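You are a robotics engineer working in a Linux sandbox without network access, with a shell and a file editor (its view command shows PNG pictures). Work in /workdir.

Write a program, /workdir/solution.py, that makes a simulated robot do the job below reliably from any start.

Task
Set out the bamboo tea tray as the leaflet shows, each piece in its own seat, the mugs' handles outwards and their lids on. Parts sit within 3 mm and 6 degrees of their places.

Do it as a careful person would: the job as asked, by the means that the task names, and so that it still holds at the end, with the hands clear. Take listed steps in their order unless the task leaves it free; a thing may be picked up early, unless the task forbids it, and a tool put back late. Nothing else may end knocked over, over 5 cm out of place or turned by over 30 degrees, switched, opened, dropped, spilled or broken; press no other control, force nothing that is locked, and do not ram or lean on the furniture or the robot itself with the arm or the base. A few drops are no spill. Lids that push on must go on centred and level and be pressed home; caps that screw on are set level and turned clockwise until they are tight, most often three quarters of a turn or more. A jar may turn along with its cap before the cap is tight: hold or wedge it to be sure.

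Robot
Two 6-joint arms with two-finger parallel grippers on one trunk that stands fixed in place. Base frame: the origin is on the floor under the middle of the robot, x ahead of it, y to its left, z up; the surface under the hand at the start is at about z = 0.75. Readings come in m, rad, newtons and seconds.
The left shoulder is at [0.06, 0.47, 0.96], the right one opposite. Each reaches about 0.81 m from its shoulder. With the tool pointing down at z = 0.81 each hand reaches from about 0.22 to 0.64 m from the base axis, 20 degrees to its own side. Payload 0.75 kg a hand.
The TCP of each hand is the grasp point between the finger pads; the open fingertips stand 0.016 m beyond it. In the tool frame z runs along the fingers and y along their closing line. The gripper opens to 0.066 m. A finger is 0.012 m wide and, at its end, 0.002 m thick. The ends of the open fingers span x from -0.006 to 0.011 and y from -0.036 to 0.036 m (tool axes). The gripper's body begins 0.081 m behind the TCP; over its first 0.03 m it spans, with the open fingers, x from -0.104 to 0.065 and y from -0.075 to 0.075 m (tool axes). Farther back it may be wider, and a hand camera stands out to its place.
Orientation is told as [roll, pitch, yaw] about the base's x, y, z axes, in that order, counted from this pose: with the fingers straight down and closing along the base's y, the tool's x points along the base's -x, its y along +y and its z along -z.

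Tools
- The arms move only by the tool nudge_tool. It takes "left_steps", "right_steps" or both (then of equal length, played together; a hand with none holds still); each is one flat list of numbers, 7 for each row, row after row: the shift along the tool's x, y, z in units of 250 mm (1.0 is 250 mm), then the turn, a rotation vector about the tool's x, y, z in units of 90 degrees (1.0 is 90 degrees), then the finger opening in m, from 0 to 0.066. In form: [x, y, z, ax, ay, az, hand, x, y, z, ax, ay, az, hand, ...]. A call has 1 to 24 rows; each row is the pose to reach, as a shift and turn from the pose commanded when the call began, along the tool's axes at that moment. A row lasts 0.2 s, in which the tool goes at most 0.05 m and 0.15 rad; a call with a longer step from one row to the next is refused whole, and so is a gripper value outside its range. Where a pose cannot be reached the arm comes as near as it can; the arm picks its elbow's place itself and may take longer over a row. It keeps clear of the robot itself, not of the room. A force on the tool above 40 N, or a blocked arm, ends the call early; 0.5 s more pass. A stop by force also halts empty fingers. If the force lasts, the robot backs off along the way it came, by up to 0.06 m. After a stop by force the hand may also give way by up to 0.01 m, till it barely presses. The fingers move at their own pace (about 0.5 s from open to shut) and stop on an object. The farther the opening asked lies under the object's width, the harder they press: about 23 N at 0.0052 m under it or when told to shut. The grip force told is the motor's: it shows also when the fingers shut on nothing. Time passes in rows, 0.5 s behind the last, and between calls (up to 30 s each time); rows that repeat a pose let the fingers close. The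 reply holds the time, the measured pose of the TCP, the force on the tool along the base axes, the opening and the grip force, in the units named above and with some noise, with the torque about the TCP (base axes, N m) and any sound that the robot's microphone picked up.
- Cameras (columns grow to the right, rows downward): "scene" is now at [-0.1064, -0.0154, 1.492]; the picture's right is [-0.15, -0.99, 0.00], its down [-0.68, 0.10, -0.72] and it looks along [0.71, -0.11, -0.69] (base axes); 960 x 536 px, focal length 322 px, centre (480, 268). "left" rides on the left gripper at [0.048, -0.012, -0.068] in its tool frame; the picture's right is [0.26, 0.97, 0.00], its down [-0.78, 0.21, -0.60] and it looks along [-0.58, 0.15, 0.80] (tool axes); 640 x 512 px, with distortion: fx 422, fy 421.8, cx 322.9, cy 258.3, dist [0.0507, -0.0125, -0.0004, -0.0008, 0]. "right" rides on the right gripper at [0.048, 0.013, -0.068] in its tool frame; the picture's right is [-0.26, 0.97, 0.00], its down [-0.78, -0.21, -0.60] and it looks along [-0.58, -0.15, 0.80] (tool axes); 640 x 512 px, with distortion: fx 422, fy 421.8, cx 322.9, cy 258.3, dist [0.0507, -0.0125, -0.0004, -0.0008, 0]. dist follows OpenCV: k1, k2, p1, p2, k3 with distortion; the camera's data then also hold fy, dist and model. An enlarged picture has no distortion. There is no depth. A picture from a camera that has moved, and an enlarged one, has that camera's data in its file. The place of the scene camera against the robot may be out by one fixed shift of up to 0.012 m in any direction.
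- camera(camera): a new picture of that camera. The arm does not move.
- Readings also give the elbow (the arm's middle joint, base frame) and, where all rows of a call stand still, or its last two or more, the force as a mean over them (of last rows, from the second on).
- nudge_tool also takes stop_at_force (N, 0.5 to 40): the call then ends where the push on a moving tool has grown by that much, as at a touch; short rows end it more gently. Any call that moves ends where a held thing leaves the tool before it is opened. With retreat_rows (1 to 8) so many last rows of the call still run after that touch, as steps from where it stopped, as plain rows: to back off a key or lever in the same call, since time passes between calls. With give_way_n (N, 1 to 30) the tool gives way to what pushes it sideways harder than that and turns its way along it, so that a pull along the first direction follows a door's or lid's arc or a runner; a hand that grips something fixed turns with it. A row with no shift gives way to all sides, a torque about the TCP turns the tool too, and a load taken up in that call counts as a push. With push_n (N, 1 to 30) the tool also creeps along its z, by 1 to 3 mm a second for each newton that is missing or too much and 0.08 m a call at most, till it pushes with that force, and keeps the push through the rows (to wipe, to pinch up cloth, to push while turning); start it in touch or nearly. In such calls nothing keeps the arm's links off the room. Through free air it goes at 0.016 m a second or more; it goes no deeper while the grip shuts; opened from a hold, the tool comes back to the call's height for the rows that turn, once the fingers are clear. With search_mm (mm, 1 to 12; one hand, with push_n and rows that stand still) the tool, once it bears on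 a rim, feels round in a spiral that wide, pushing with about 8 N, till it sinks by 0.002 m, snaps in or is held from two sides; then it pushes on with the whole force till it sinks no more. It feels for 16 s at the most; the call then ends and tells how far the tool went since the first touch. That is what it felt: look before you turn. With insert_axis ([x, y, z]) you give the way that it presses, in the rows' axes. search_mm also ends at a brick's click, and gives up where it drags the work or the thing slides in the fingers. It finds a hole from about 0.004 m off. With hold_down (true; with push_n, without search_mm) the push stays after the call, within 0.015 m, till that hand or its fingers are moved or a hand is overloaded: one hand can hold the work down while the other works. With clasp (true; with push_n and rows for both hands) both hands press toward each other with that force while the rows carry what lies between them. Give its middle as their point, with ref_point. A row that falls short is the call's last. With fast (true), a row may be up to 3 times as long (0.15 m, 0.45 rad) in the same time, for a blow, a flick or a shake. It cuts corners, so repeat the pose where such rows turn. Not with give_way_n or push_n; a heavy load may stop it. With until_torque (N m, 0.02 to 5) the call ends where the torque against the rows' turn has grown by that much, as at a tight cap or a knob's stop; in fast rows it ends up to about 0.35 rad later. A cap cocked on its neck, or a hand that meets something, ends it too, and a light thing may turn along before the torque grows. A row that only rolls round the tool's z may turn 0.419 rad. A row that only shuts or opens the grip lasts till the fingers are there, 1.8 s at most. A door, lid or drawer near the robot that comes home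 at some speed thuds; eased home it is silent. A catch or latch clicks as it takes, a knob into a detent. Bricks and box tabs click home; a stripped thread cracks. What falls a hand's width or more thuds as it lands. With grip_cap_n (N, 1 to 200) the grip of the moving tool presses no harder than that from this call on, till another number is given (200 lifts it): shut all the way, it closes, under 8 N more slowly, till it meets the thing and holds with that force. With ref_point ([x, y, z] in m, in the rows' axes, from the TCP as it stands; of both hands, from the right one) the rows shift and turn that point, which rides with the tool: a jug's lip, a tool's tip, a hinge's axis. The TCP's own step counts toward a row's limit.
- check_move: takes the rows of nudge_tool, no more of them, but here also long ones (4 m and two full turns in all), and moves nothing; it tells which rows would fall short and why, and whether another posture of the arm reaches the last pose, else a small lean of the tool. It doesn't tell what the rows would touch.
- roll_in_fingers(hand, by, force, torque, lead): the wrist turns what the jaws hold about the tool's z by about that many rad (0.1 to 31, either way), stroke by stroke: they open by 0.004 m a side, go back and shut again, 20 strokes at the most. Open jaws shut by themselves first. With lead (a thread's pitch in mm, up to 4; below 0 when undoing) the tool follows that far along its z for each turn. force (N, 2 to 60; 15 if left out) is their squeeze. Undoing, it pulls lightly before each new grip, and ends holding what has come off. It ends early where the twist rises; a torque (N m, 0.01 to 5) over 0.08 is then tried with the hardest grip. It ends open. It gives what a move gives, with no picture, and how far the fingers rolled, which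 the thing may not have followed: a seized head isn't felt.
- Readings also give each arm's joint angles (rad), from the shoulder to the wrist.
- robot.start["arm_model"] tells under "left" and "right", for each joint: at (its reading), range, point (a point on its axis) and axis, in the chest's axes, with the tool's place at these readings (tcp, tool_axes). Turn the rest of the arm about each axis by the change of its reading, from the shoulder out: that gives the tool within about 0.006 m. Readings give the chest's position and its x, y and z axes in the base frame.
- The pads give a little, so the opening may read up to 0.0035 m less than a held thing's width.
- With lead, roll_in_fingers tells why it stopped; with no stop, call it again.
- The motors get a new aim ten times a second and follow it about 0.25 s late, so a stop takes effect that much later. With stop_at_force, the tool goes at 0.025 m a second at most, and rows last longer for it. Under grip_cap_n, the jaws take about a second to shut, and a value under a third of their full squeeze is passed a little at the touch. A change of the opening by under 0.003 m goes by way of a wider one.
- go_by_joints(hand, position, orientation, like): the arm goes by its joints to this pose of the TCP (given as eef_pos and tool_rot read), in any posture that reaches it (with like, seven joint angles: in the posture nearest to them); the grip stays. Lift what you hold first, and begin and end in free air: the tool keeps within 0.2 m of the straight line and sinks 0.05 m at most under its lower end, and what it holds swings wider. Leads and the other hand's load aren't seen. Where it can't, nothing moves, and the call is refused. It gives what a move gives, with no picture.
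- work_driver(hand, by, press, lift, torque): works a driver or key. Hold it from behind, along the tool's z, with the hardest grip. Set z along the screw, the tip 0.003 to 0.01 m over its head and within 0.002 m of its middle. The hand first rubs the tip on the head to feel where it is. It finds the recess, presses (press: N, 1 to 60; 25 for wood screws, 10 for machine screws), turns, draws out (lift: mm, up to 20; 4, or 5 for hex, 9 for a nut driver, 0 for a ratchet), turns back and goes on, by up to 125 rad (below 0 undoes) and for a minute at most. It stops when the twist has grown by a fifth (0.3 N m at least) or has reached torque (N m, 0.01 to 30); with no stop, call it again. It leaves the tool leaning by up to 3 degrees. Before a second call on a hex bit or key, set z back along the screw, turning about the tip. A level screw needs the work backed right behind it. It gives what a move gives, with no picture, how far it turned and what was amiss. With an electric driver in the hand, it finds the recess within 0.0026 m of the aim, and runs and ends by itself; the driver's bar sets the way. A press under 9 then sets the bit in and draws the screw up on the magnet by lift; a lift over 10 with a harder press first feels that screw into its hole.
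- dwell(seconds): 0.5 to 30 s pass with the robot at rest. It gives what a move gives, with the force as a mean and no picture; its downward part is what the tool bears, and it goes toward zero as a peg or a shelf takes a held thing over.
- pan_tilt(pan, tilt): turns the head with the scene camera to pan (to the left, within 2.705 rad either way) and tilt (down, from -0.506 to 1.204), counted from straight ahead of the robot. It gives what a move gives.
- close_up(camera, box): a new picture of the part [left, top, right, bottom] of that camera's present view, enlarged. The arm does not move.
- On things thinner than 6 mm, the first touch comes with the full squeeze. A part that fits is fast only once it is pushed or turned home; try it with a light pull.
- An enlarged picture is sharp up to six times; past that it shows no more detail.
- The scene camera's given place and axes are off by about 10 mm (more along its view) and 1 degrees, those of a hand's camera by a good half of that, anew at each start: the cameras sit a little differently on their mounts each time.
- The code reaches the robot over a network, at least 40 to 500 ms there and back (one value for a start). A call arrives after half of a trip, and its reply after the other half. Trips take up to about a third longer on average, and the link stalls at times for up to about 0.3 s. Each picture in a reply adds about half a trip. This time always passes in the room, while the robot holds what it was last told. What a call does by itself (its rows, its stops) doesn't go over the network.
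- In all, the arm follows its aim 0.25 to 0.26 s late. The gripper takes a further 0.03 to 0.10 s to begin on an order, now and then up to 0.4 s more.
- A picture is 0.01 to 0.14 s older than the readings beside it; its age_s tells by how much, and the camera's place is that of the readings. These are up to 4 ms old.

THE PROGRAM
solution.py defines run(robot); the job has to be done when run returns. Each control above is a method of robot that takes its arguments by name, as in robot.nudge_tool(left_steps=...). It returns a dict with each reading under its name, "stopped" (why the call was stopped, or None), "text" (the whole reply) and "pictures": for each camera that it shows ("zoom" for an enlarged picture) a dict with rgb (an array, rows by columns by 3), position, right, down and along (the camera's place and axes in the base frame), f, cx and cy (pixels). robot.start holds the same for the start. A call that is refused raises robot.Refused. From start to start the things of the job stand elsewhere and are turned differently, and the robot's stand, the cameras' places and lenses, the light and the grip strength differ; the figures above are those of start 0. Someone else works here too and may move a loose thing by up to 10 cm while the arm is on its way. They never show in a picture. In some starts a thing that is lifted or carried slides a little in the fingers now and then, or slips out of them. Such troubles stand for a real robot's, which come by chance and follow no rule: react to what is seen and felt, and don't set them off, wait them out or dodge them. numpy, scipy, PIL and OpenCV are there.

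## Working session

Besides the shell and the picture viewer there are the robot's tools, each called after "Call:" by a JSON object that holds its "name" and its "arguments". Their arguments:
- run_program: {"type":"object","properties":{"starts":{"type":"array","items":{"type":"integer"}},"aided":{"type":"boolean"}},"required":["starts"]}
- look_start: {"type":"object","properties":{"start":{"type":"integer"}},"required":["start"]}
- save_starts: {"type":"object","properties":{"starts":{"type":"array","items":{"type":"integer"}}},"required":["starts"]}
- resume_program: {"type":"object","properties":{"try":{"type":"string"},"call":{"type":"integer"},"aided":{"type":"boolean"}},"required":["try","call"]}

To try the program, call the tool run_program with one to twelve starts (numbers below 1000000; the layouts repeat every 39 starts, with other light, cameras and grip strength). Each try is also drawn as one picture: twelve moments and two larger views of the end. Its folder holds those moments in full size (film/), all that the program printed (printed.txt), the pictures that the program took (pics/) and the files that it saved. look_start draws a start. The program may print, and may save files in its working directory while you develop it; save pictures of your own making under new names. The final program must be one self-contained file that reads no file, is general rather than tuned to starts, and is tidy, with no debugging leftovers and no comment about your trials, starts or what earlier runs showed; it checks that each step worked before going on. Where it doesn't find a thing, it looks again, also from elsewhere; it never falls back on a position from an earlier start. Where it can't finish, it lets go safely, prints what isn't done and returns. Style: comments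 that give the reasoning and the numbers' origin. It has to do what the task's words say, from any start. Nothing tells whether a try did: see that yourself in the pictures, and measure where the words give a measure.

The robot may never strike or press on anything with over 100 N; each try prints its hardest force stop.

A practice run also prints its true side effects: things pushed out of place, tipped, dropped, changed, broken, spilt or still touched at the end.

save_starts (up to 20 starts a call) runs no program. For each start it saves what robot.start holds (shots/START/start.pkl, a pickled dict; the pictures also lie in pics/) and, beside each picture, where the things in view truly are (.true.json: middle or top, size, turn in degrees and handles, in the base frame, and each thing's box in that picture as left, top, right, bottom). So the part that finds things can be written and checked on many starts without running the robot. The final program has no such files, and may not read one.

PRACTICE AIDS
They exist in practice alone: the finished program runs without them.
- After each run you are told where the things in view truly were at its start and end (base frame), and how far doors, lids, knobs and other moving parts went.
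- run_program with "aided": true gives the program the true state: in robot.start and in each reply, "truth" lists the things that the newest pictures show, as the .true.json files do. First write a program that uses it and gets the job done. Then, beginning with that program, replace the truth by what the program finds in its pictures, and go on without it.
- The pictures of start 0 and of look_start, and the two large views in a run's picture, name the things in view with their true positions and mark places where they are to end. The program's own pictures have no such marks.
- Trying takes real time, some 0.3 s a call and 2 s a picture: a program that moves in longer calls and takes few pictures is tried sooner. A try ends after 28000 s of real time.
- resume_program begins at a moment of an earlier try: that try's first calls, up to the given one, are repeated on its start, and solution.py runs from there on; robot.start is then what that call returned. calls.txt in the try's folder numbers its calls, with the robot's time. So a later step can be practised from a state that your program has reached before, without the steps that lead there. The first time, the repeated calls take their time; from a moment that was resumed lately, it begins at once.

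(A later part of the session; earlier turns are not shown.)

```bash
cd /workdir && ls && wc -l src/*.py && cat exp/hooks.py && cat exp/mode.py && cat build.sh
```

```text
build.sh
exp
pics
runs
shots
solution.py
src
start0
tmp
   108 src/a_geom.py
   161 src/c_mesh.py
   270 src/c_things.py
   376 src/d_view.py
    81 src/e_kin.py
   212 src/f_belief.py
   212 src/g_search.py
   321 src/h_scene.py
   238 src/i_arm.py
   203 src/j_grips.py
   309 src/k_route.py
    84 src/l_eyes.py
   165 src/m_moves.py
   236 src/n_carry.py
   287 src/o_job.py
  3263 total


# ===== development hooks (not part of the final program) =====
import pickle as _pk, time as _t, traceback as _tb, json as _js, glob as _gl
cv2.setNumThreads(1)
np.set_printoptions(precision=1, suppress=True, linewidth=200)
_S = dict(log=None, t=0.0, truth=None, job=None, pic=0, calls=0)
_TN = {'bamboo':'tray','infuser mug':'mug','tea infuser':'infuser','lid':'lid','spoon':'spoon','organiser':'organiser','divider':'divider','milk':'milk','breakfast':'red carton','masala':'yellow carton','mint':'green carton','sugar':'sugar stick','coffee':'coffee stick'}
def L(*a):
    if _S['log']: print('%6.1f c%d' % (_S['t'], _S['calls']), *a, file=_S['log'], flush=True)
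class _Robot:
    def __init__(s, r): s.r = r; s.start = r.start; s.Refused = r.Refused
    def __getattr__(s, n):
        f = getattr(s.r, n)
        def g(**k):
            _S['calls'] += 1
            if _S['t'] > _S.get('limit', 1e9) or os.path.exists('/workdir/STOP'): raise SystemError('time limit')
            try: rep = f(**k)
            except s.Refused as e: L('REFUSED', n, str(e)[:200]); raise
            _S['t'] = rep.get('time', _S['t']); _S['truth'] = rep.get('truth', _S['truth']); _S['rep'] = rep
            if rep.get('stopped'): L('STOPPED', rep['stopped'])
            if n == 'nudge_tool':
                extra = [l for l in rep['text'].split('\n') if not l.startswith(('left', 'right', 'time', 'chest', 'head'))]
                if extra: L('TEXT', ' | '.join(extra)[:300])
            return rep
        return g
def _wrap(cls, name, before=None, after=None):
    f = getattr(cls, name)
    def g(self, *a, **k):
        if before: before(self, *a, **k)
        t0 = _t.process_time()
        try: r = f(self, *a, **k)
        except (Trouble, Rethink) as e:
            if not getattr(e, 'seen', 0): L('TROUBLE in' if isinstance(e, Trouble) else 'NOTE rethink in', name, e); e.seen = 1
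            raise
        _S['dt'] = _t.process_time() - t0
        if after: after(self, r, *a, **k)
        return r
    setattr(cls, name, g)
def _short(t): return ''.join(w[:3] for w in t.name.split())
def _state(sc): return dict(things=[(t.name, t.known, t.pose.copy()) for t in sc.boards + sc.pieces], home=sc.home)
def _after_observe(sc, res, view):
    _S['pic'] += 1
    if not hasattr(view, 'tag'): return
    L('  see', view.tag, ' '.join('%s:%.2f%s' % (_short(t), t.fit.support, '' if x else '!') for t, x in res.items() if x is not None))
    with open('looks.pkl', 'ab') as f:
        _pk.dump(dict(_state(sc), tag=view.tag, cam=view.pose.copy(), arms=[(a.side, a.pose.copy(), a.width, a.linkage.places.copy()) for a in sc.arms]), f)
def _tag(self, v, *a, **k): v.tag = '%d_%s%s' % (_S['calls'], getattr(self, 'side', ''), 'zoom' if a and a[0] is not None else '')
def _tilt(T): return np.degrees(np.arccos(np.clip(-T[2, 2], -1, 1)))
def _legtext(l):
    return '%s cost %.1f w%.0f pad%s lean %.0f>%.0f %s' % (l.side, l.cost, l.width * 1e3, apply(l.grip, PAD) * 1e3, _tilt(l.gripped @ l.grip), _tilt(l.target @ l.grip),
        ('HAND ' + _legtext(l.taker)) if l.taker else 'seat drop %.0f' % (l.drop * 1e3) if l.seated else 'relay %s' % (l.target[:3, 3] * 1e3))
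def _toseat():
    c = _S.get('carry'); P = c.seat.pose()
    return six_of(inv(P) @ c.piece.kind.aligned(c.piece.pose, P)) * [57.3, 57.3, 57.3, 1e3, 1e3, 1e3]
def _after_check(self, r, arm, piece, *a, **k):
    o = ''
    c = _S.get('carry'); leg = _S.get('leg')
    if c and c.piece is piece and leg:
        if arm.held and leg.side == arm.side: o += ' inhand %s' % (six_of(inv(leg.grip) @ c.grip_now(arm, leg)) * [57.3, 57.3, 57.3, 1e3, 1e3, 1e3])
        if leg.seated and c.seat.carrier() and (arm.held or piece.parent is not None): o += ' toseat %s' % _toseat()
    L(' check', piece.name, r, '%.2f' % getattr(getattr(piece, 'fit', None), 'support', -1), o, _truth(piece))
def _truth(piece):
    if not _S['truth']: return ''
    c = [t for t in _S['truth'] if any(k in t['name'] and v == piece.name for k, v in _TN.items())]
    if not c: return ''
    t = min(c, key=lambda t: np.linalg.norm(np.array(t['centre']) - piece.middle))
    return 'est-true %s tilt %.0f/%s' % ((piece.middle - t['centre']) * 1e3, np.degrees(np.arccos(piece.pose[2, 2])), t['tilt'])
def _after_move(arm, r, path, pace, free=True):
    T = arm.linkage.at(path[-1])[0]
    L('   move %s pace %.1f miss %s dq %s F %s w %.1f' % (arm.side[0], pace * 1e3, arm.miss(T) * 1e3, (path[-1] - arm.joints) * 1e3, np.array(_S['rep'][arm.side + '_wrist_force']), arm.width * 1e3))
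def _dump(sc, name): _pk.dump(dict(_state(sc), clutter=sc.clutter[::3, ::3], suspected=sc.suspected[::3, ::3], ground=sc.open_ground[::3, ::3], cam=sc.camera.pose), open(name, 'wb'))
def _after_survey(self, r):
    sc = self.scene
    L('SURVEY missing', [t.name for t in sc.boards + sc.pieces if not t.known], 'cpu %.0f' % _S['dt'])
    if not _S.get('surveyed'): _dump(sc, 'survey.pkl')
    _dump(sc, 'last_survey.pkl')
    _S['surveyed'] = 1
def _before_carry(self, leg):
    _S['carry'] = self; _S['leg'] = leg
    L('CARRY', self.piece.name, self.piece.middle * 1e3, 'tilt %.0f' % np.degrees(np.arccos(self.piece.pose[2, 2])), 'seat', self.seat.place * 1e3, _legtext(leg), 'cpu %.0f' % _t.process_time())
def _before_leg(self, leg, n):
    if leg is not _S['leg'] and leg is not _S['leg'].taker: L('NOTE new leg', _legtext(leg))
    _S['leg'] = leg; L(' ' + n)
def _after_settle(arm, r, pose, within, point=PAD):
    if arm.held and _S['leg'].seated: L('  settled', arm.held.name, _toseat())
def _after_review(job, r):
    now = [bool(s.piece) for s in job.seats]
    if now != _S.get('seated'): L('SEATED', ''.join('#' if x else '.' for x in now))
    _S['seated'] = now
_wrap(Scene, 'observe', after=_after_observe)
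_wrap(Scene, 'follow_fingers', after=lambda s, f, v, a: L('NOTE fingers', f))
_wrap(Scene, 'enter', after=lambda s, r, v, t, f, *a: L('  found', t.name, '%.2f' % f.merit, t.middle * 1e3, 'tilt %.0f' % np.degrees(np.arccos(t.pose[2, 2])), _truth(t)))
_wrap(Scene, 'refind', after=lambda s, r, v, p: L('  refind', p.name, r, 'cpu %.1f' % _S['dt']))
_wrap(Scene, 'refind_held', after=lambda s, r, v, p: L('NOTE refind_held', p.name, r))
_rp = Scene.read_print
def _read_print(view, piece, others):
    z = piece.pose[:3, 2].copy(); _rp(view, piece, others)
    if z @ piece.pose[:3, 2] < 0: L('NOTE upended', piece.name)
Scene.read_print = staticmethod(_read_print)
_wrap(Arm, 'view', after=_tag); _wrap(Eyes, 'zoom', after=_tag)
_wrap(Arm, 'move', after=_after_move); _wrap(Arm, 'settle', after=_after_settle)
_wrap(Arm, 'set_fingers', after=lambda a, r, o: L('   fingers %s asked %.1f read %.1f' % (a.side[0], o * 1e3, a.width * 1e3)))
_wrap(Eyes, 'check', after=_after_check); _wrap(Eyes, 'survey', after=_after_survey)
_wrap(Eyes, 'glance', after=lambda s, r: L('  glance' if r else 'NOTE glance', r, [t.name for t in s.scene.things() if t.misses], 'cpu %.1f' % _S['dt']))
_wrap(Carry, 'run', before=_before_carry)
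_wrap(Carry, 'stroke', after=lambda c, h, arm, leg, goal, aside: L('  STROKE', c.piece.name, 'goal %.1f got %.1f' % (goal * 1e3, h * 1e3), _toseat(), 'bend %.2f wrist %.2f' % (arm.joints[2] - 0.196, arm.joints[4])))
_wrap(Moves, 'post_watcher', after=lambda m, a, *k: L('  watcher', a and a.pose[:3, 3] * 1e3, 'cpu %.1f' % _S['dt']))
_wrap(Job, 'next_route', after=lambda s, r, seats: L('plan cpu %.1f' % _S['dt'], 'NO ROUTE %s' % [x.kind.name for x in seats] if not r else ''))
_wrap(Job, 'inspect', before=lambda s: L('NOTE inspect'), after=lambda s, v: L('NOTE votes', ' '.join('%s%+d' % (x.kind.name[:3], v[x]) for x in s.seats)))
_wrap(Job, 'draw_tray_nearer', after=lambda s, r: L('NOTE tray', (s.scene.tray.pose[:3, 3] - s.scene.home) * 1e3))
_wrap(Job, 'set_down', before=lambda s, a: L('NOTE set_down', a.held.name))
_wrap(Job, 'recover', before=lambda s: L('RECOVER'))
_wrap(Job, 'review', after=_after_review)
_wrap(Job, 'begin', after=lambda s, r: _dump(s.scene, 'calibrated.pkl'))
_wrap(Moves, 'hunt', before=lambda s, w: L('NOTE hunt', [p.name for p in w if not p.known]))
_wrap(Job, '__init__', after=lambda s, *a: _S.update(job=s))
for _n in ('pick', 'pass_over', 'put_down'): _wrap(Carry, _n, before=lambda s, leg, n=_n: _before_leg(s, leg, n))
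_run = run
def run(robot):
    _S['log'] = open('log.txt', 'w')
    try:
        exec(open('/workdir/exp/mode.py').read(), globals())
        mode(_Robot(robot))
    except Exception:
        L(_tb.format_exc()); print(_tb.format_exc().splitlines()[-1])
    L('END cpu %.0f' % _t.process_time())
def mode(robot):
    _S['limit'] = 3300
    _run(robot)
#!/bin/sh
# build.sh dev|final : joins src/*.py into solution.py (dev adds the logging hooks)
cd /workdir
if [ "$1" = final ]; then cat src/*.py > solution.py; else
  (echo "import os; os.environ.update(OMP_NUM_THREADS='1',OPENBLAS_NUM_THREADS='1')"; cat src/*.py exp/hooks.py) > solution.py; fi
python3 -c "compile(open('/workdir/solution.py').read(),'s','exec')" && wc -l solution.py
```

```bash
cd /workdir && cat src/o_job.py
```

```text
# --------------------------------------------------------------------------
# The job.
# --------------------------------------------------------------------------

def leaflet(tray):
    """The seats in the leaflet's order.  Within its steps those come first that others would bar."""
    organiser = Seat("organiser", tray, (*ORGANISER_POCKET, 6), 10, 0.6)
    sticks = [Seat("coffee stick" if x > 70 else "sugar stick", tray, (x, y, 17), 23, 0.7, (0, 8))
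              for x, y in STICK_HOLES]
    dividers = [Seat("divider", organiser, (0, y, 4), 36, 0.4, (0, 8, 16)) for y in DIVIDER_GROOVES]
    milk = [Seat("milk", tray, (x, y, 6), 10, 0.9) for x, y in MILK_POCKETS]
    cartons = [Seat(colour + " carton", organiser, (0, y, 4), 52, 0.7, (0, 8, 15, 22))
               for colour, y in (("red", 50), ("yellow", 0), ("green", -50))]
    spoons = [Seat("spoon", tray, (-50, y, 11), 8, 0.9) for y in SPOON_GROOVES]
    mugs = [Seat("mug", tray, (x, y, 8), 8, 0.9) for x, y in MUG_POCKETS[::-1]]
    infusers = [Seat("infuser", mug, (0, 0, 33), 52, 1.5) for mug in mugs]
    lids = [Seat("lid", infuser, (0, 0, 59), 5, 0.6) for infuser in infusers]
    return [[organiser], sticks, dividers, milk, cartons, spoons, mugs, infusers, lids]


class Job:
    TRIES = 12  # for each seat; a route with relays takes up to three
    TIME = 8000  # seconds, some four times what the job takes
    PULL = 42 * MM  # of the 50 mm by which a thing may end out of place

    def __init__(self, robot):
        self.scene, self.rng = Scene(), np.random.default_rng(0)
        self.arms = self.scene.arms = [Arm(robot, self.scene.belief, side) for side in SIDES]
        self.eyes, self.moves = Eyes(robot, self.scene), Moves(robot, self.scene, self.rng)
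        self.steps = leaflet(self.scene.tray)
        self.seats = [seat for step in self.steps for seat in step]
        self.tries = collections.Counter()

    def attempt(self, action, *args):
        """Does something, and tells whether that went without trouble."""
        try:
            action(*args)
        except Rethink:
            pass
        except Trouble:
            self.recover()
            return False
        return True

    def begin(self):
        for arm in self.arms:
            self.moves.resync(arm)
        self.eyes.open()
        self.eyes.survey()
        for arm in self.arms:
            self.attempt(self.moves.calibrate, arm)
        self.scene.home = self.scene.tray.pose[:3, 3].copy()  # the hands have told where it truly is
        self.recover()
        for _ in range(3):
            self.attempt(self.draw_tray_nearer)

    def draw_tray_nearer(self):
        """Beyond x = 0.48 the tray's far seats are at the very end of the arms' reach.

        It is pinched by the rib between the spoons' grooves.  A piece that lies before it is
        touched so low that it slides along.
        """
        tray, home = self.scene.tray, self.scene.home
        pull = min(self.PULL - np.linalg.norm((home - tray.pose[:3, 3])[:2]), tray.pose[0, 3] - 0.44)
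        if home[0] < 0.47 or pull < 8 * MM:
            return
        grips, terrain = grips_of(tray.kind), Terrain(self.scene)
        tools = tray.pose @ grips.poses
        costs = np.array([effort(side, tools, 40 * MM) + effort(side, shifted(tools, -pull * X), 40 * MM)
                          + terrain.crowding(side, tools, grips.openings[0]) for side in SIDES])
        if not np.isfinite(costs.min()):
            return
        side, grip = np.unravel_index(np.argmin(costs), costs.shape)
        arm = self.arms[side]
        self.moves.make_way_for(arm, tray.middle)
        arm.opening = grips.openings[grip]
        self.moves.travel(arm, shifted(tools[grip], 40 * MM * Z))
        if not self.eyes.glance():
            raise Trouble("something has been moved")
        self.eyes.check(arm, tray)
        arm.glide([shifted(tray.pose @ grips.poses[grip], 12 * MM * Z)], Arm.APPROACH)
        self.eyes.check(arm, tray)
        tool = tray.pose @ grips.poses[grip]
        arm.reach_in(shifted(tool, 10 * MM * Z), tool)
        arm.set_fingers(0)
        if arm.width > grips.widths[grip] - 6 * MM:
            start = arm.pose
            arm.glide([shifted(start, -pull * X)], Arm.CREEP, free=False)
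            # The tray's friction holds the hand back by some millimetres; they are asked for once more.
            behind = np.clip(pull + (arm.pose - start)[0, 3], 0, 8 * MM)
            arm.glide([shifted(start, -(pull + 0.7 * behind) * X)], Arm.CREEP, free=False)
            tray.local = shifted(tray.local, (arm.pose - start)[:3, 3] * [1, 1, 0])
            tray.loosen(tray.nudge(5.0))
        arm.let_go(grips.openings[grip])
        arm.glide([shifted(arm.pose, 30 * MM * Z)], Arm.APPROACH)
        self.eyes.check(arm, tray)
        self.recover()

    def review(self):
        """Notes which seats are filled.  A mug can still be turned, till it carries something."""
        for seat in self.seats:
            piece = seat.piece
            loaded = any(other.piece for other in self.seats if other.base is seat)
            if not (piece and piece.lodged and seat.carrier() and (piece.name != "mug" or loaded)):
                seat.piece = next(filter(seat.holds, self.scene.pieces), None)
                if piece:
                    piece.lodged = False
            if seat.piece:
                seat.lodge()

    def loose(self, kind):
        seated = [seat.piece for seat in self.seats]
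        return [piece for piece in self.scene.pieces if piece.kind is kind and piece not in seated]

    def next_route(self, seats):
        """The cheapest route of a loose piece to the first of some seats that has one."""
        held = [arm.held for arm in self.arms if arm.held]
        for seat in seats:
            routes = [Route(self.scene, piece, seat, self.rng) for piece in self.loose(seat.kind)
                      if piece.known and (piece in held if held else piece.merit >= SURE)]
            legs = [(route, leg) for route in routes for leg in [route.first_leg()] if leg]
            if legs:
                return min(legs, key=lambda pair: pair[1].cost)
        return None

    def clearing_route(self, seats):
        """The route aside of a piece that bars another's way; that of a later step may leave its seat."""
        scene = self.scene
        kept = [seat.piece for seat in self.seats[:self.seats.index(seats[-1])]]
        for seat, piece in ((seat, piece) for seat in seats for piece in self.loose(seat.kind) if piece.known):
            ends = np.array([piece.middle, seat.pose()[:3, 3]])
            gaps = {other: distances(other.kind.solids, apply(inv(other.pose), ends)).min()
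                    for other in scene.pieces
                    if other.known and other is not piece and other not in kept and not other.kind.is_slim}
            near = sorted((other for other in gaps if gaps[other] < 0.13), key=gaps.get)
            if not near or not Route(scene, piece, seat, self.rng, near).first_leg():
                continue
            for other in near[::-1]:  # those stay that do no harm
                fewer = [each for each in near if each is not other]
                if fewer and Route(scene, piece, seat, self.rng, fewer).first_leg():
                    near = fewer
            for other in sorted(near, key=lambda each: -each.middle[2]):
                route = Route(scene, other, Aside(piece.middle), self.rng)
                leg = route.first_leg()
                if leg:
                    return route, leg
        return None

    def set_down(self, arm):
        """Lowers what a hand holds onto the nearest free spot, just as it hangs, and lets go."""
        piece, count = arm.held, 500
        terrain, hand = Terrain(self.scene, [piece]), hand_points(arm.side, 0.03)
        points = np.vstack([apply(inv(arm.pose) @ piece.pose, piece.kind.skin), hand[::4]])
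        shifts = self.rng.normal(0, 0.12, (count, 3))
        shifts[:, 2] = TABLE_Z + 2 * MM - apply(arm.pose, points)[:, 2].min()
        tools = shifted(np.tile(arm.pose, (count, 1, 1)), shifts)
        cost = effort(arm.side, tools, 40 * MM) + 10 * np.linalg.norm(shifts, axis=1)
        cost[terrain.headroom(tools, points)[:, 4] < 0] = np.inf
        cost[~self.scene.open_ground.ravel()[terrain.cells(tools[:, :3, 3])]] = np.inf
        if np.isfinite(cost.min()):
            self.moves.make_way_for(arm, tools[np.argmin(cost), :3, 3])
            self.moves.travel(arm, shifted(tools[np.argmin(cost)], 30 * MM * Z))
            arm.glide([tools[np.argmin(cost)]], 2 * Arm.CREEP, free=False)
            self.release(arm)

    @staticmethod
    def release(arm):
        if arm.held:
            arm.held.forget()
        arm.let_go(arm.width + 2 * FINGER_GAP)

    def back_off(self, arm):
        """Lifts a hand clear of the deepest seat, and parks it unless it still holds a piece."""
        if arm.has_lost_it() or not arm.held and not arm.opening:
            self.release(arm)
        if not self.moves.is_parked(arm):
            arm.move(hoisted(arm, arm.pose, min(arm.pose[2, 3] + 0.06, 0.92)), Arm.APPROACH, free=False)
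        if not arm.held:
            return self.moves.park(arm)
        arm.held.loosen(arm.held.nudge(3.0))
        with contextlib.suppress(arm.robot.Refused):
            arm.jump(arm.joints - [0, 0.03, 0, 0, 0, 0])
        if self.eyes.check(arm, arm.held) is False:
            self.set_down(arm)
            self.moves.park(arm)

    def recover(self):
        """After trouble: backs both hands off and looks at everything anew."""
        for arm in sorted(self.arms, key=lambda arm: bool(arm.held)):
            for _ in range(3):
                with contextlib.suppress(Trouble):
                    self.back_off(arm)
                    break
        self.eyes.survey()

    def empty_hands(self):
        for arm in self.arms:
            if arm.held:
                self.attempt(self.set_down, arm)
        self.recover()

    def work(self):
        """Fills the seats in the leaflet's order, as far as they can be filled."""
        while max(arm.time for arm in self.arms) < self.TIME:
            self.review()
            wanted = [[seat for seat in step
                       if not seat.piece and seat.carrier() and self.tries[seat] < self.TRIES]
                      for step in self.steps]
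            seats = next(filter(None, wanted), None)
            if not seats:
                return
            empty = not any(arm.held for arm in self.arms)
            if empty and any(seat.carrier().misses > 1 for seat in seats):
                self.tries.update(seats)
                if self.attempt(self.inspect) and not all(seat.carrier() for seat in seats):
                    continue
            found = self.next_route(seats)
            if not found and empty and self.tries[seats[0]] >= 3:  # not before a look from close by
                found = self.clearing_route(seats)
            if not found:
                self.tries.update(3 * seats)
                self.empty_hands()
                self.attempt(self.moves.hunt, [piece for seat in seats for piece in self.loose(seat.kind)])
                continue
            route, leg = found
            self.tries[route.seat if route.seat in seats else seats[0]] += 1
            for seat in self.seats:
                if seat.piece is route.piece:
                    seat.piece = None
            if not self.attempt(Carry(self.moves, self.eyes, route).run, leg):
                route.piece.tried_grips.append(leg.grip)
                if route.holder:  # twice in trouble with the same hold
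                    self.empty_hands()

    def inspect(self):
        """Looks over the tray from all sides, and gives up the pieces that most looks miss in their seats."""
        votes, filled = collections.Counter(), [seat for seat in self.seats if seat.piece]
        for x, y in ((70, 127), (75, 30), (75, -35), (60, -128), (-62, -96), (-50, 0), (-62, 96)):
            view = self.moves.vantage(apply(self.scene.tray.pose, np.array([x, y, 40]) * MM), self.arms)
            if view:
                for seat in filled:
                    seat.piece.misses = 0
                    seat.piece.loosen(seat.piece.nudge(1.0))
                verdicts = self.scene.observe(view)
                for seat in filled:
                    if verdicts.get(seat.piece) or seat.piece.misses:
                        votes[seat] += 1 if verdicts[seat.piece] and seat.holds(seat.piece) else -1
                        seat.lodge()
        for seat in filled:
            if votes[seat] < -1:
                for piece in self.scene.pieces:
                    if piece.parent is seat.piece:
                        piece.put(piece.pose, piece.nudge(2.0), beside=self.scene.tray)
                seat.piece.forget()
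                seat.piece = None
        self.recover()
        self.review()
        return votes

    def finish(self):
        """Leaves the hands empty and clear, and tells what is not done."""
        if any(arm.held for arm in self.arms):
            self.empty_hands()
        for arm in self.arms:
            if not self.moves.is_parked(arm):
                self.attempt(self.moves.park, arm)
        self.review()
        for seat in self.seats:
            if not seat.piece:
                print(f"Not done: a {seat.kind.name} is not in its seat.")


def run(robot):
    job = Job(robot)
    try:
        job.begin()
    except Trouble as trouble:
        print(f"Nothing is done: {trouble}.")
        return
    for _ in range(3):
        job.work()
        if job.attempt(job.inspect) and all(seat.piece for seat in job.seats):
            break
        job.tries.clear()
    job.finish()
```

```bash
cd /workdir && cat src/n_carry.py
```

```text
# --------------------------------------------------------------------------
# Handling one piece.
# --------------------------------------------------------------------------

class Rethink(Exception):
    """Nothing is amiss, but a closer look has outdated the plan."""


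class Carry:
    HOVER = 22 * MM  # over a piece or a rim, before a look has refined the estimate

    def __init__(self, moves, eyes, route):
        self.moves, self.eyes, self.scene = moves, eyes, eyes.scene
        self.piece, self.seat, self.watcher = route.piece, route.seat, None
        self.inside = False  # whether the piece may be between its seat's walls

    def run(self, leg):
        """Picks the piece up and sets it down; a grip that turns out otherwise gets a new route."""
        if not self.moves.arms[leg.side].held:
            self.pick(leg)
        for _ in range(6):
            try:
                if leg.taker:
                    self.pass_over(leg)
                    leg = leg.taker
                return self.put_down(leg)
            except Rethink:
                leg = Route(self.scene, self.piece, self.seat, self.moves.rng).first_leg()
                if not leg:
                    break
        raise Trouble(f"the {self.piece.name} cannot be set down as it is held")

    def way_out(self, pose, tool, width):
        """The direction in which open fingers leave the piece: out of a hollow, else upward."""
        if width < 7 * MM and self.piece.name in ("mug", "organiser"):
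            return pose[:3, 2]
        return unit(Z - tool[2, 1] * tool[:3, 1])

    def above(self, pose, tool, width):
        """Two tool poses on the way to a grip: clear of the piece's top, and just short of it."""
        near = shifted(tool, 16 * MM * self.way_out(pose, tool, width))
        top = apply(pose, self.piece.kind.skin)[:, 2].max()
        return shifted(near, max(top + self.HOVER - apply(near, PAD)[2], 8 * MM) * Z), near

    def gripped_now(self, leg):
        """The pose in which a leg's grip will hold the piece, by the latest estimate."""
        now = self.piece.kind.aligned(self.piece.pose, leg.origin)
        if np.linalg.norm(now[:3, 3] - leg.origin[:3, 3]) > 8 * MM or turn_angle(now, leg.origin) > 0.2:
            raise Rethink
        return now @ inv(leg.origin) @ leg.gripped

    def close_on(self, arm, leg, pose):
        """Shuts the fingers and checks by their width that they hold the piece."""
        piece = self.piece
        piece.tried_grips.append(leg.grip)
        arm.set_fingers(0)
        if not max(leg.width - 6 * MM, 0.2 * MM) < arm.width < leg.width + 3 * MM:
            piece.misses += 1
            raise Trouble(f"the {arm.side} hand missed the {piece.name}")
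        arm.held, arm.held_width, arm.linkage.load = piece, arm.width, piece.kind.mass
        across = arm.pose[:3, 1]  # the pads have centred it between them
        piece.put(shifted(pose, -across * (across @ arm.miss(pose @ leg.grip))),
                  piece.slack(1 * DEG, 0.3 * MM), arm.linkage)
        piece.loosen(piece.nudge(1.6))

    def pick(self, leg):
        arm, piece = self.moves.arms[leg.side], self.piece
        self.moves.make_way_for(arm, piece.middle)
        arm.opening = leg.first_opening
        self.moves.travel(arm, self.above(leg.gripped, leg.gripped @ leg.grip, leg.width)[0])
        if not self.eyes.glance():
            raise Trouble("something has been moved")
        view = arm.view()
        if self.scene.observe(view).get(piece) is not None and not self.scene.refind(view, piece):
            raise Trouble(f"the {piece.name} is not where it was")
        if self.seat.holds(piece):
            raise Rethink
        pose = self.gripped_now(leg)
        hover, near = self.above(pose, pose @ leg.grip, leg.width)
        arm.glide([hover, near], Arm.APPROACH)
        try:
            if self.eyes.check(arm, piece, closely=False) is False:
                raise Trouble(f"the {piece.name} is not where it was")
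            pose = self.gripped_now(leg)
        except Rethink:
            arm.glide([hover], Arm.APPROACH)
            raise
        tool = pose @ leg.grip
        arm.reach_in(self.above(pose, tool, leg.width)[1], tool)
        fast = self.scene.is_held_fast(piece)
        self.close_on(arm, leg, pose)
        arm.glide([shifted(arm.pose, (36 if fast else 20) * MM * Z)], 2 * Arm.CREEP, free=False)

    def grip_now(self, arm, leg):
        """The tool's pose in the held piece's frame, by the latest estimate."""
        return inv(self.piece.kind.aligned(self.piece.pose, arm.pose @ inv(leg.grip))) @ arm.pose

    def check_grip(self, arm, leg):
        """A route's margins cover a grip that is off by a few degrees and millimetres."""
        if self.eyes.check(arm, self.piece, True, self.watcher) is False:
            raise Trouble(f"the {self.piece.name} is not in the {arm.side} hand as thought")
        grip = self.grip_now(arm, leg)
        if (turn_angle(grip, leg.grip) > 5 * DEG
                or np.linalg.norm(apply(grip, PAD) - apply(leg.grip, PAD)) > 3 * MM):
            tool = self.tool_at(arm, leg, leg.drop)[None]
            if leg.taker or np.isinf(effort(arm.side, tool, self.seat.depth + 15 * MM)
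                                     + Terrain(self.scene, [self.piece]).crowding(arm.side, tool, leg.opening)):
                raise Rethink

    def pass_over(self, leg):
        take = leg.taker
        giver, taker = self.moves.arms[leg.side], self.moves.arms[take.side]
        self.watcher = None
        self.moves.make_way_for(giver, leg.target[:3, 3])
        self.moves.travel(giver, leg.target @ leg.grip)
        self.check_grip(giver, leg)
        giver.glide([leg.target @ self.grip_now(giver, leg)], Arm.APPROACH)
        taker.opening = take.opening
        try:
            for back in (0.1, 0.035, 0.015, 0):
                tool = self.gripped_now(take) @ take.grip @ pose_of(pos=-back * Z)
                if back == 0.1:
                    self.moves.travel(taker, tool)
                    continue
                taker.glide([tool], Arm.APPROACH if back else Arm.CREEP * 2)
                giver.view()
                if back:
                    self.eyes.check(taker, self.piece, closely=back > 0.02)
            taker.settle(tool, 1 * MM)
            self.close_on(taker, take, self.gripped_now(take))
        except (Trouble, Rethink):
            self.withdraw(taker, take)
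            raise Rethink from None
        self.withdraw(giver, leg)

    def withdraw(self, arm, leg):
        """Takes one hand away from a piece that the other holds."""
        arm.let_go(leg.opening + 4 * MM)
        if not self.moves.is_parked(arm):
            arm.glide([arm.pose @ pose_of(pos=-0.06 * Z)], Arm.APPROACH)
            self.moves.park(arm)

    def target(self, leg):
        return self.seat.kind.aligned(self.seat.pose(), leg.target) if leg.seated else leg.target

    def tool_at(self, arm, leg, height, aside=0.0):
        """Where the hand has to be for the piece to be so high over its target.

        Between a seat's walls little of it shows, and a turn would lever the seat up.  So
        there a look may shift it by 1.5 mm and turn it by 1.5 degrees at most.
        """
        pose, grip = shifted(self.target(leg), height * Z + aside), self.grip_now(arm, leg)
        if self.inside:
            now = arm.pose @ inv(grip)
            way = pose[:3, 3] - now[:3, 3]
            excess = max(np.linalg.norm(way[:2]) / (1.5 * MM), turn_angle(now, pose) / (1.5 * DEG), 1)
            pose = between(shifted(now, way[2] * Z), pose, 1 / excess)
        return pose @ grip

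    def height(self, leg):
        """How high the piece's foot is over its target; a caught, tilted one counts by its high end."""
        skin = self.piece.kind.skin
        rise = (skin[skin[:, 2] < 0.5 * MM] @ self.piece.pose[2, :3]).max()
        return self.piece.pose[2, 3] - self.target(leg)[2, 3] + max(rise - 1.2 * MM, 0)

    def stroke(self, arm, leg, goal, aside):
        """Lowers the piece to a height, and looks how far it has come; else the hand's place tells."""
        goal = leg.drop if goal < leg.drop + 2 * MM else goal
        arm.glide([self.tool_at(arm, leg, goal, aside)], Arm.CREEP, free=False)
        self.inside = self.piece.lodged = True
        self.piece.loosen(self.piece.nudge(0.5))
        self.seat.carrier().loosen(self.seat.carrier().nudge(0.3))
        self.eyes.check(arm, self.piece, False, self.watcher)
        return self.height(leg)

    def insert(self, arm, leg):
        """Lowers the piece into its seat in short strokes, each checked by a look.

        The hand scatters by half a millimetre, about as much as the tightest seats allow.
        A stroke that a rim stops presses with a few newtons only, and is tried anew; after the
        third the aim spirals outward, in case the estimate itself is off.
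        """
        seat, piece = self.seat, self.piece
        rim = height = seat.depth
        for attempt in range(20):
            aside = 0.3 * MM * np.sqrt(max(attempt - 2, 0)) * turn(2.4 * attempt * Z)[0]
            if attempt:
                arm.glide([shifted(arm.pose, max(rim + 6 * MM - height, 0) * Z)], 1.5 * Arm.CREEP, free=False)
                self.inside = piece.lodged = rim < seat.depth
            arm.glide([self.tool_at(arm, leg, rim + 4 * MM, aside)], 1.5 * Arm.CREEP, free=not self.inside)
            if attempt % 6 == 5:
                self.check_grip(arm, leg)
            else:
                self.eyes.check(arm, piece, attempt % 3 == 0, self.watcher)
            arm.settle(self.tool_at(arm, leg, rim + 3 * MM, aside), seat.slack,
                       apply(inv(arm.pose), piece.pose[:3, 3]), 2 if self.inside else 4)
            height, needed = self.stroke(arm, leg, rim - 4 * MM, aside), rim - 2.2 * MM
            while leg.drop + 2 * MM < height < needed:
                height, needed = self.stroke(arm, leg, height - 11 * MM, 0), height - 5 * MM
            if height <= leg.drop + 2 * MM:
                return
            # A piece that is stopped farther down is tried from there, and every third time from the top.
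            rim = height if height < seat.depth - 8 * MM and attempt % 3 != 1 else seat.depth
        raise Trouble(f"the {piece.name} does not go into its seat")

    def put_down(self, leg):
        """Lowers the piece into its seat or onto a spot, and draws the open hand clear."""
        arm, piece = self.moves.arms[leg.side], self.piece
        carrier, depth = (self.seat.carrier(), self.seat.depth) if leg.seated else (None, 0.0)
        self.moves.make_way_for(arm, leg.target[:3, 3])
        self.moves.travel(arm, self.tool_at(arm, leg, depth + self.HOVER))
        self.watcher = None
        if leg.seated:
            lower = piece.kind.skin[piece.kind.skin[:, 2] < 14 * MM]
            self.watcher = self.moves.post_watcher(
                arm, self.tool_at(arm, leg, depth),
                apply(shifted(leg.target, (depth + 2 * MM) * Z), lower[::len(lower) // 16 + 1]))
        self.check_grip(arm, leg)
        if not leg.seated:
            arm.glide([self.tool_at(arm, leg, height) for height in (8 * MM, 0)], Arm.CREEP, free=False)
        elif carrier.misses > 1:
            raise Trouble(f"the {carrier.name} is not where it was")
        else:
            self.insert(arm, leg)
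        pose = shifted(piece.pose, (self.target(leg)[2, 3] - piece.pose[2, 3]) * Z)
        arm.let_go(leg.opening)
        piece.put(pose, piece.slack(2 * DEG, np.array([1.2, 1.2, 1.2 + 0.3 * leg.drop / MM]) * MM),
                  carrier, arm.linkage)
        arm.glide(self.above(pose, arm.pose, leg.width)[::-1], Arm.APPROACH, free=False)
        if self.eyes.check(arm, piece, True, self.watcher) is False and not self.moves.look_for(piece):
            piece.forget()
            raise Trouble(f"the {piece.name} did not stay where it was put")
        if not leg.seated:
            piece.tried_grips.clear()
```

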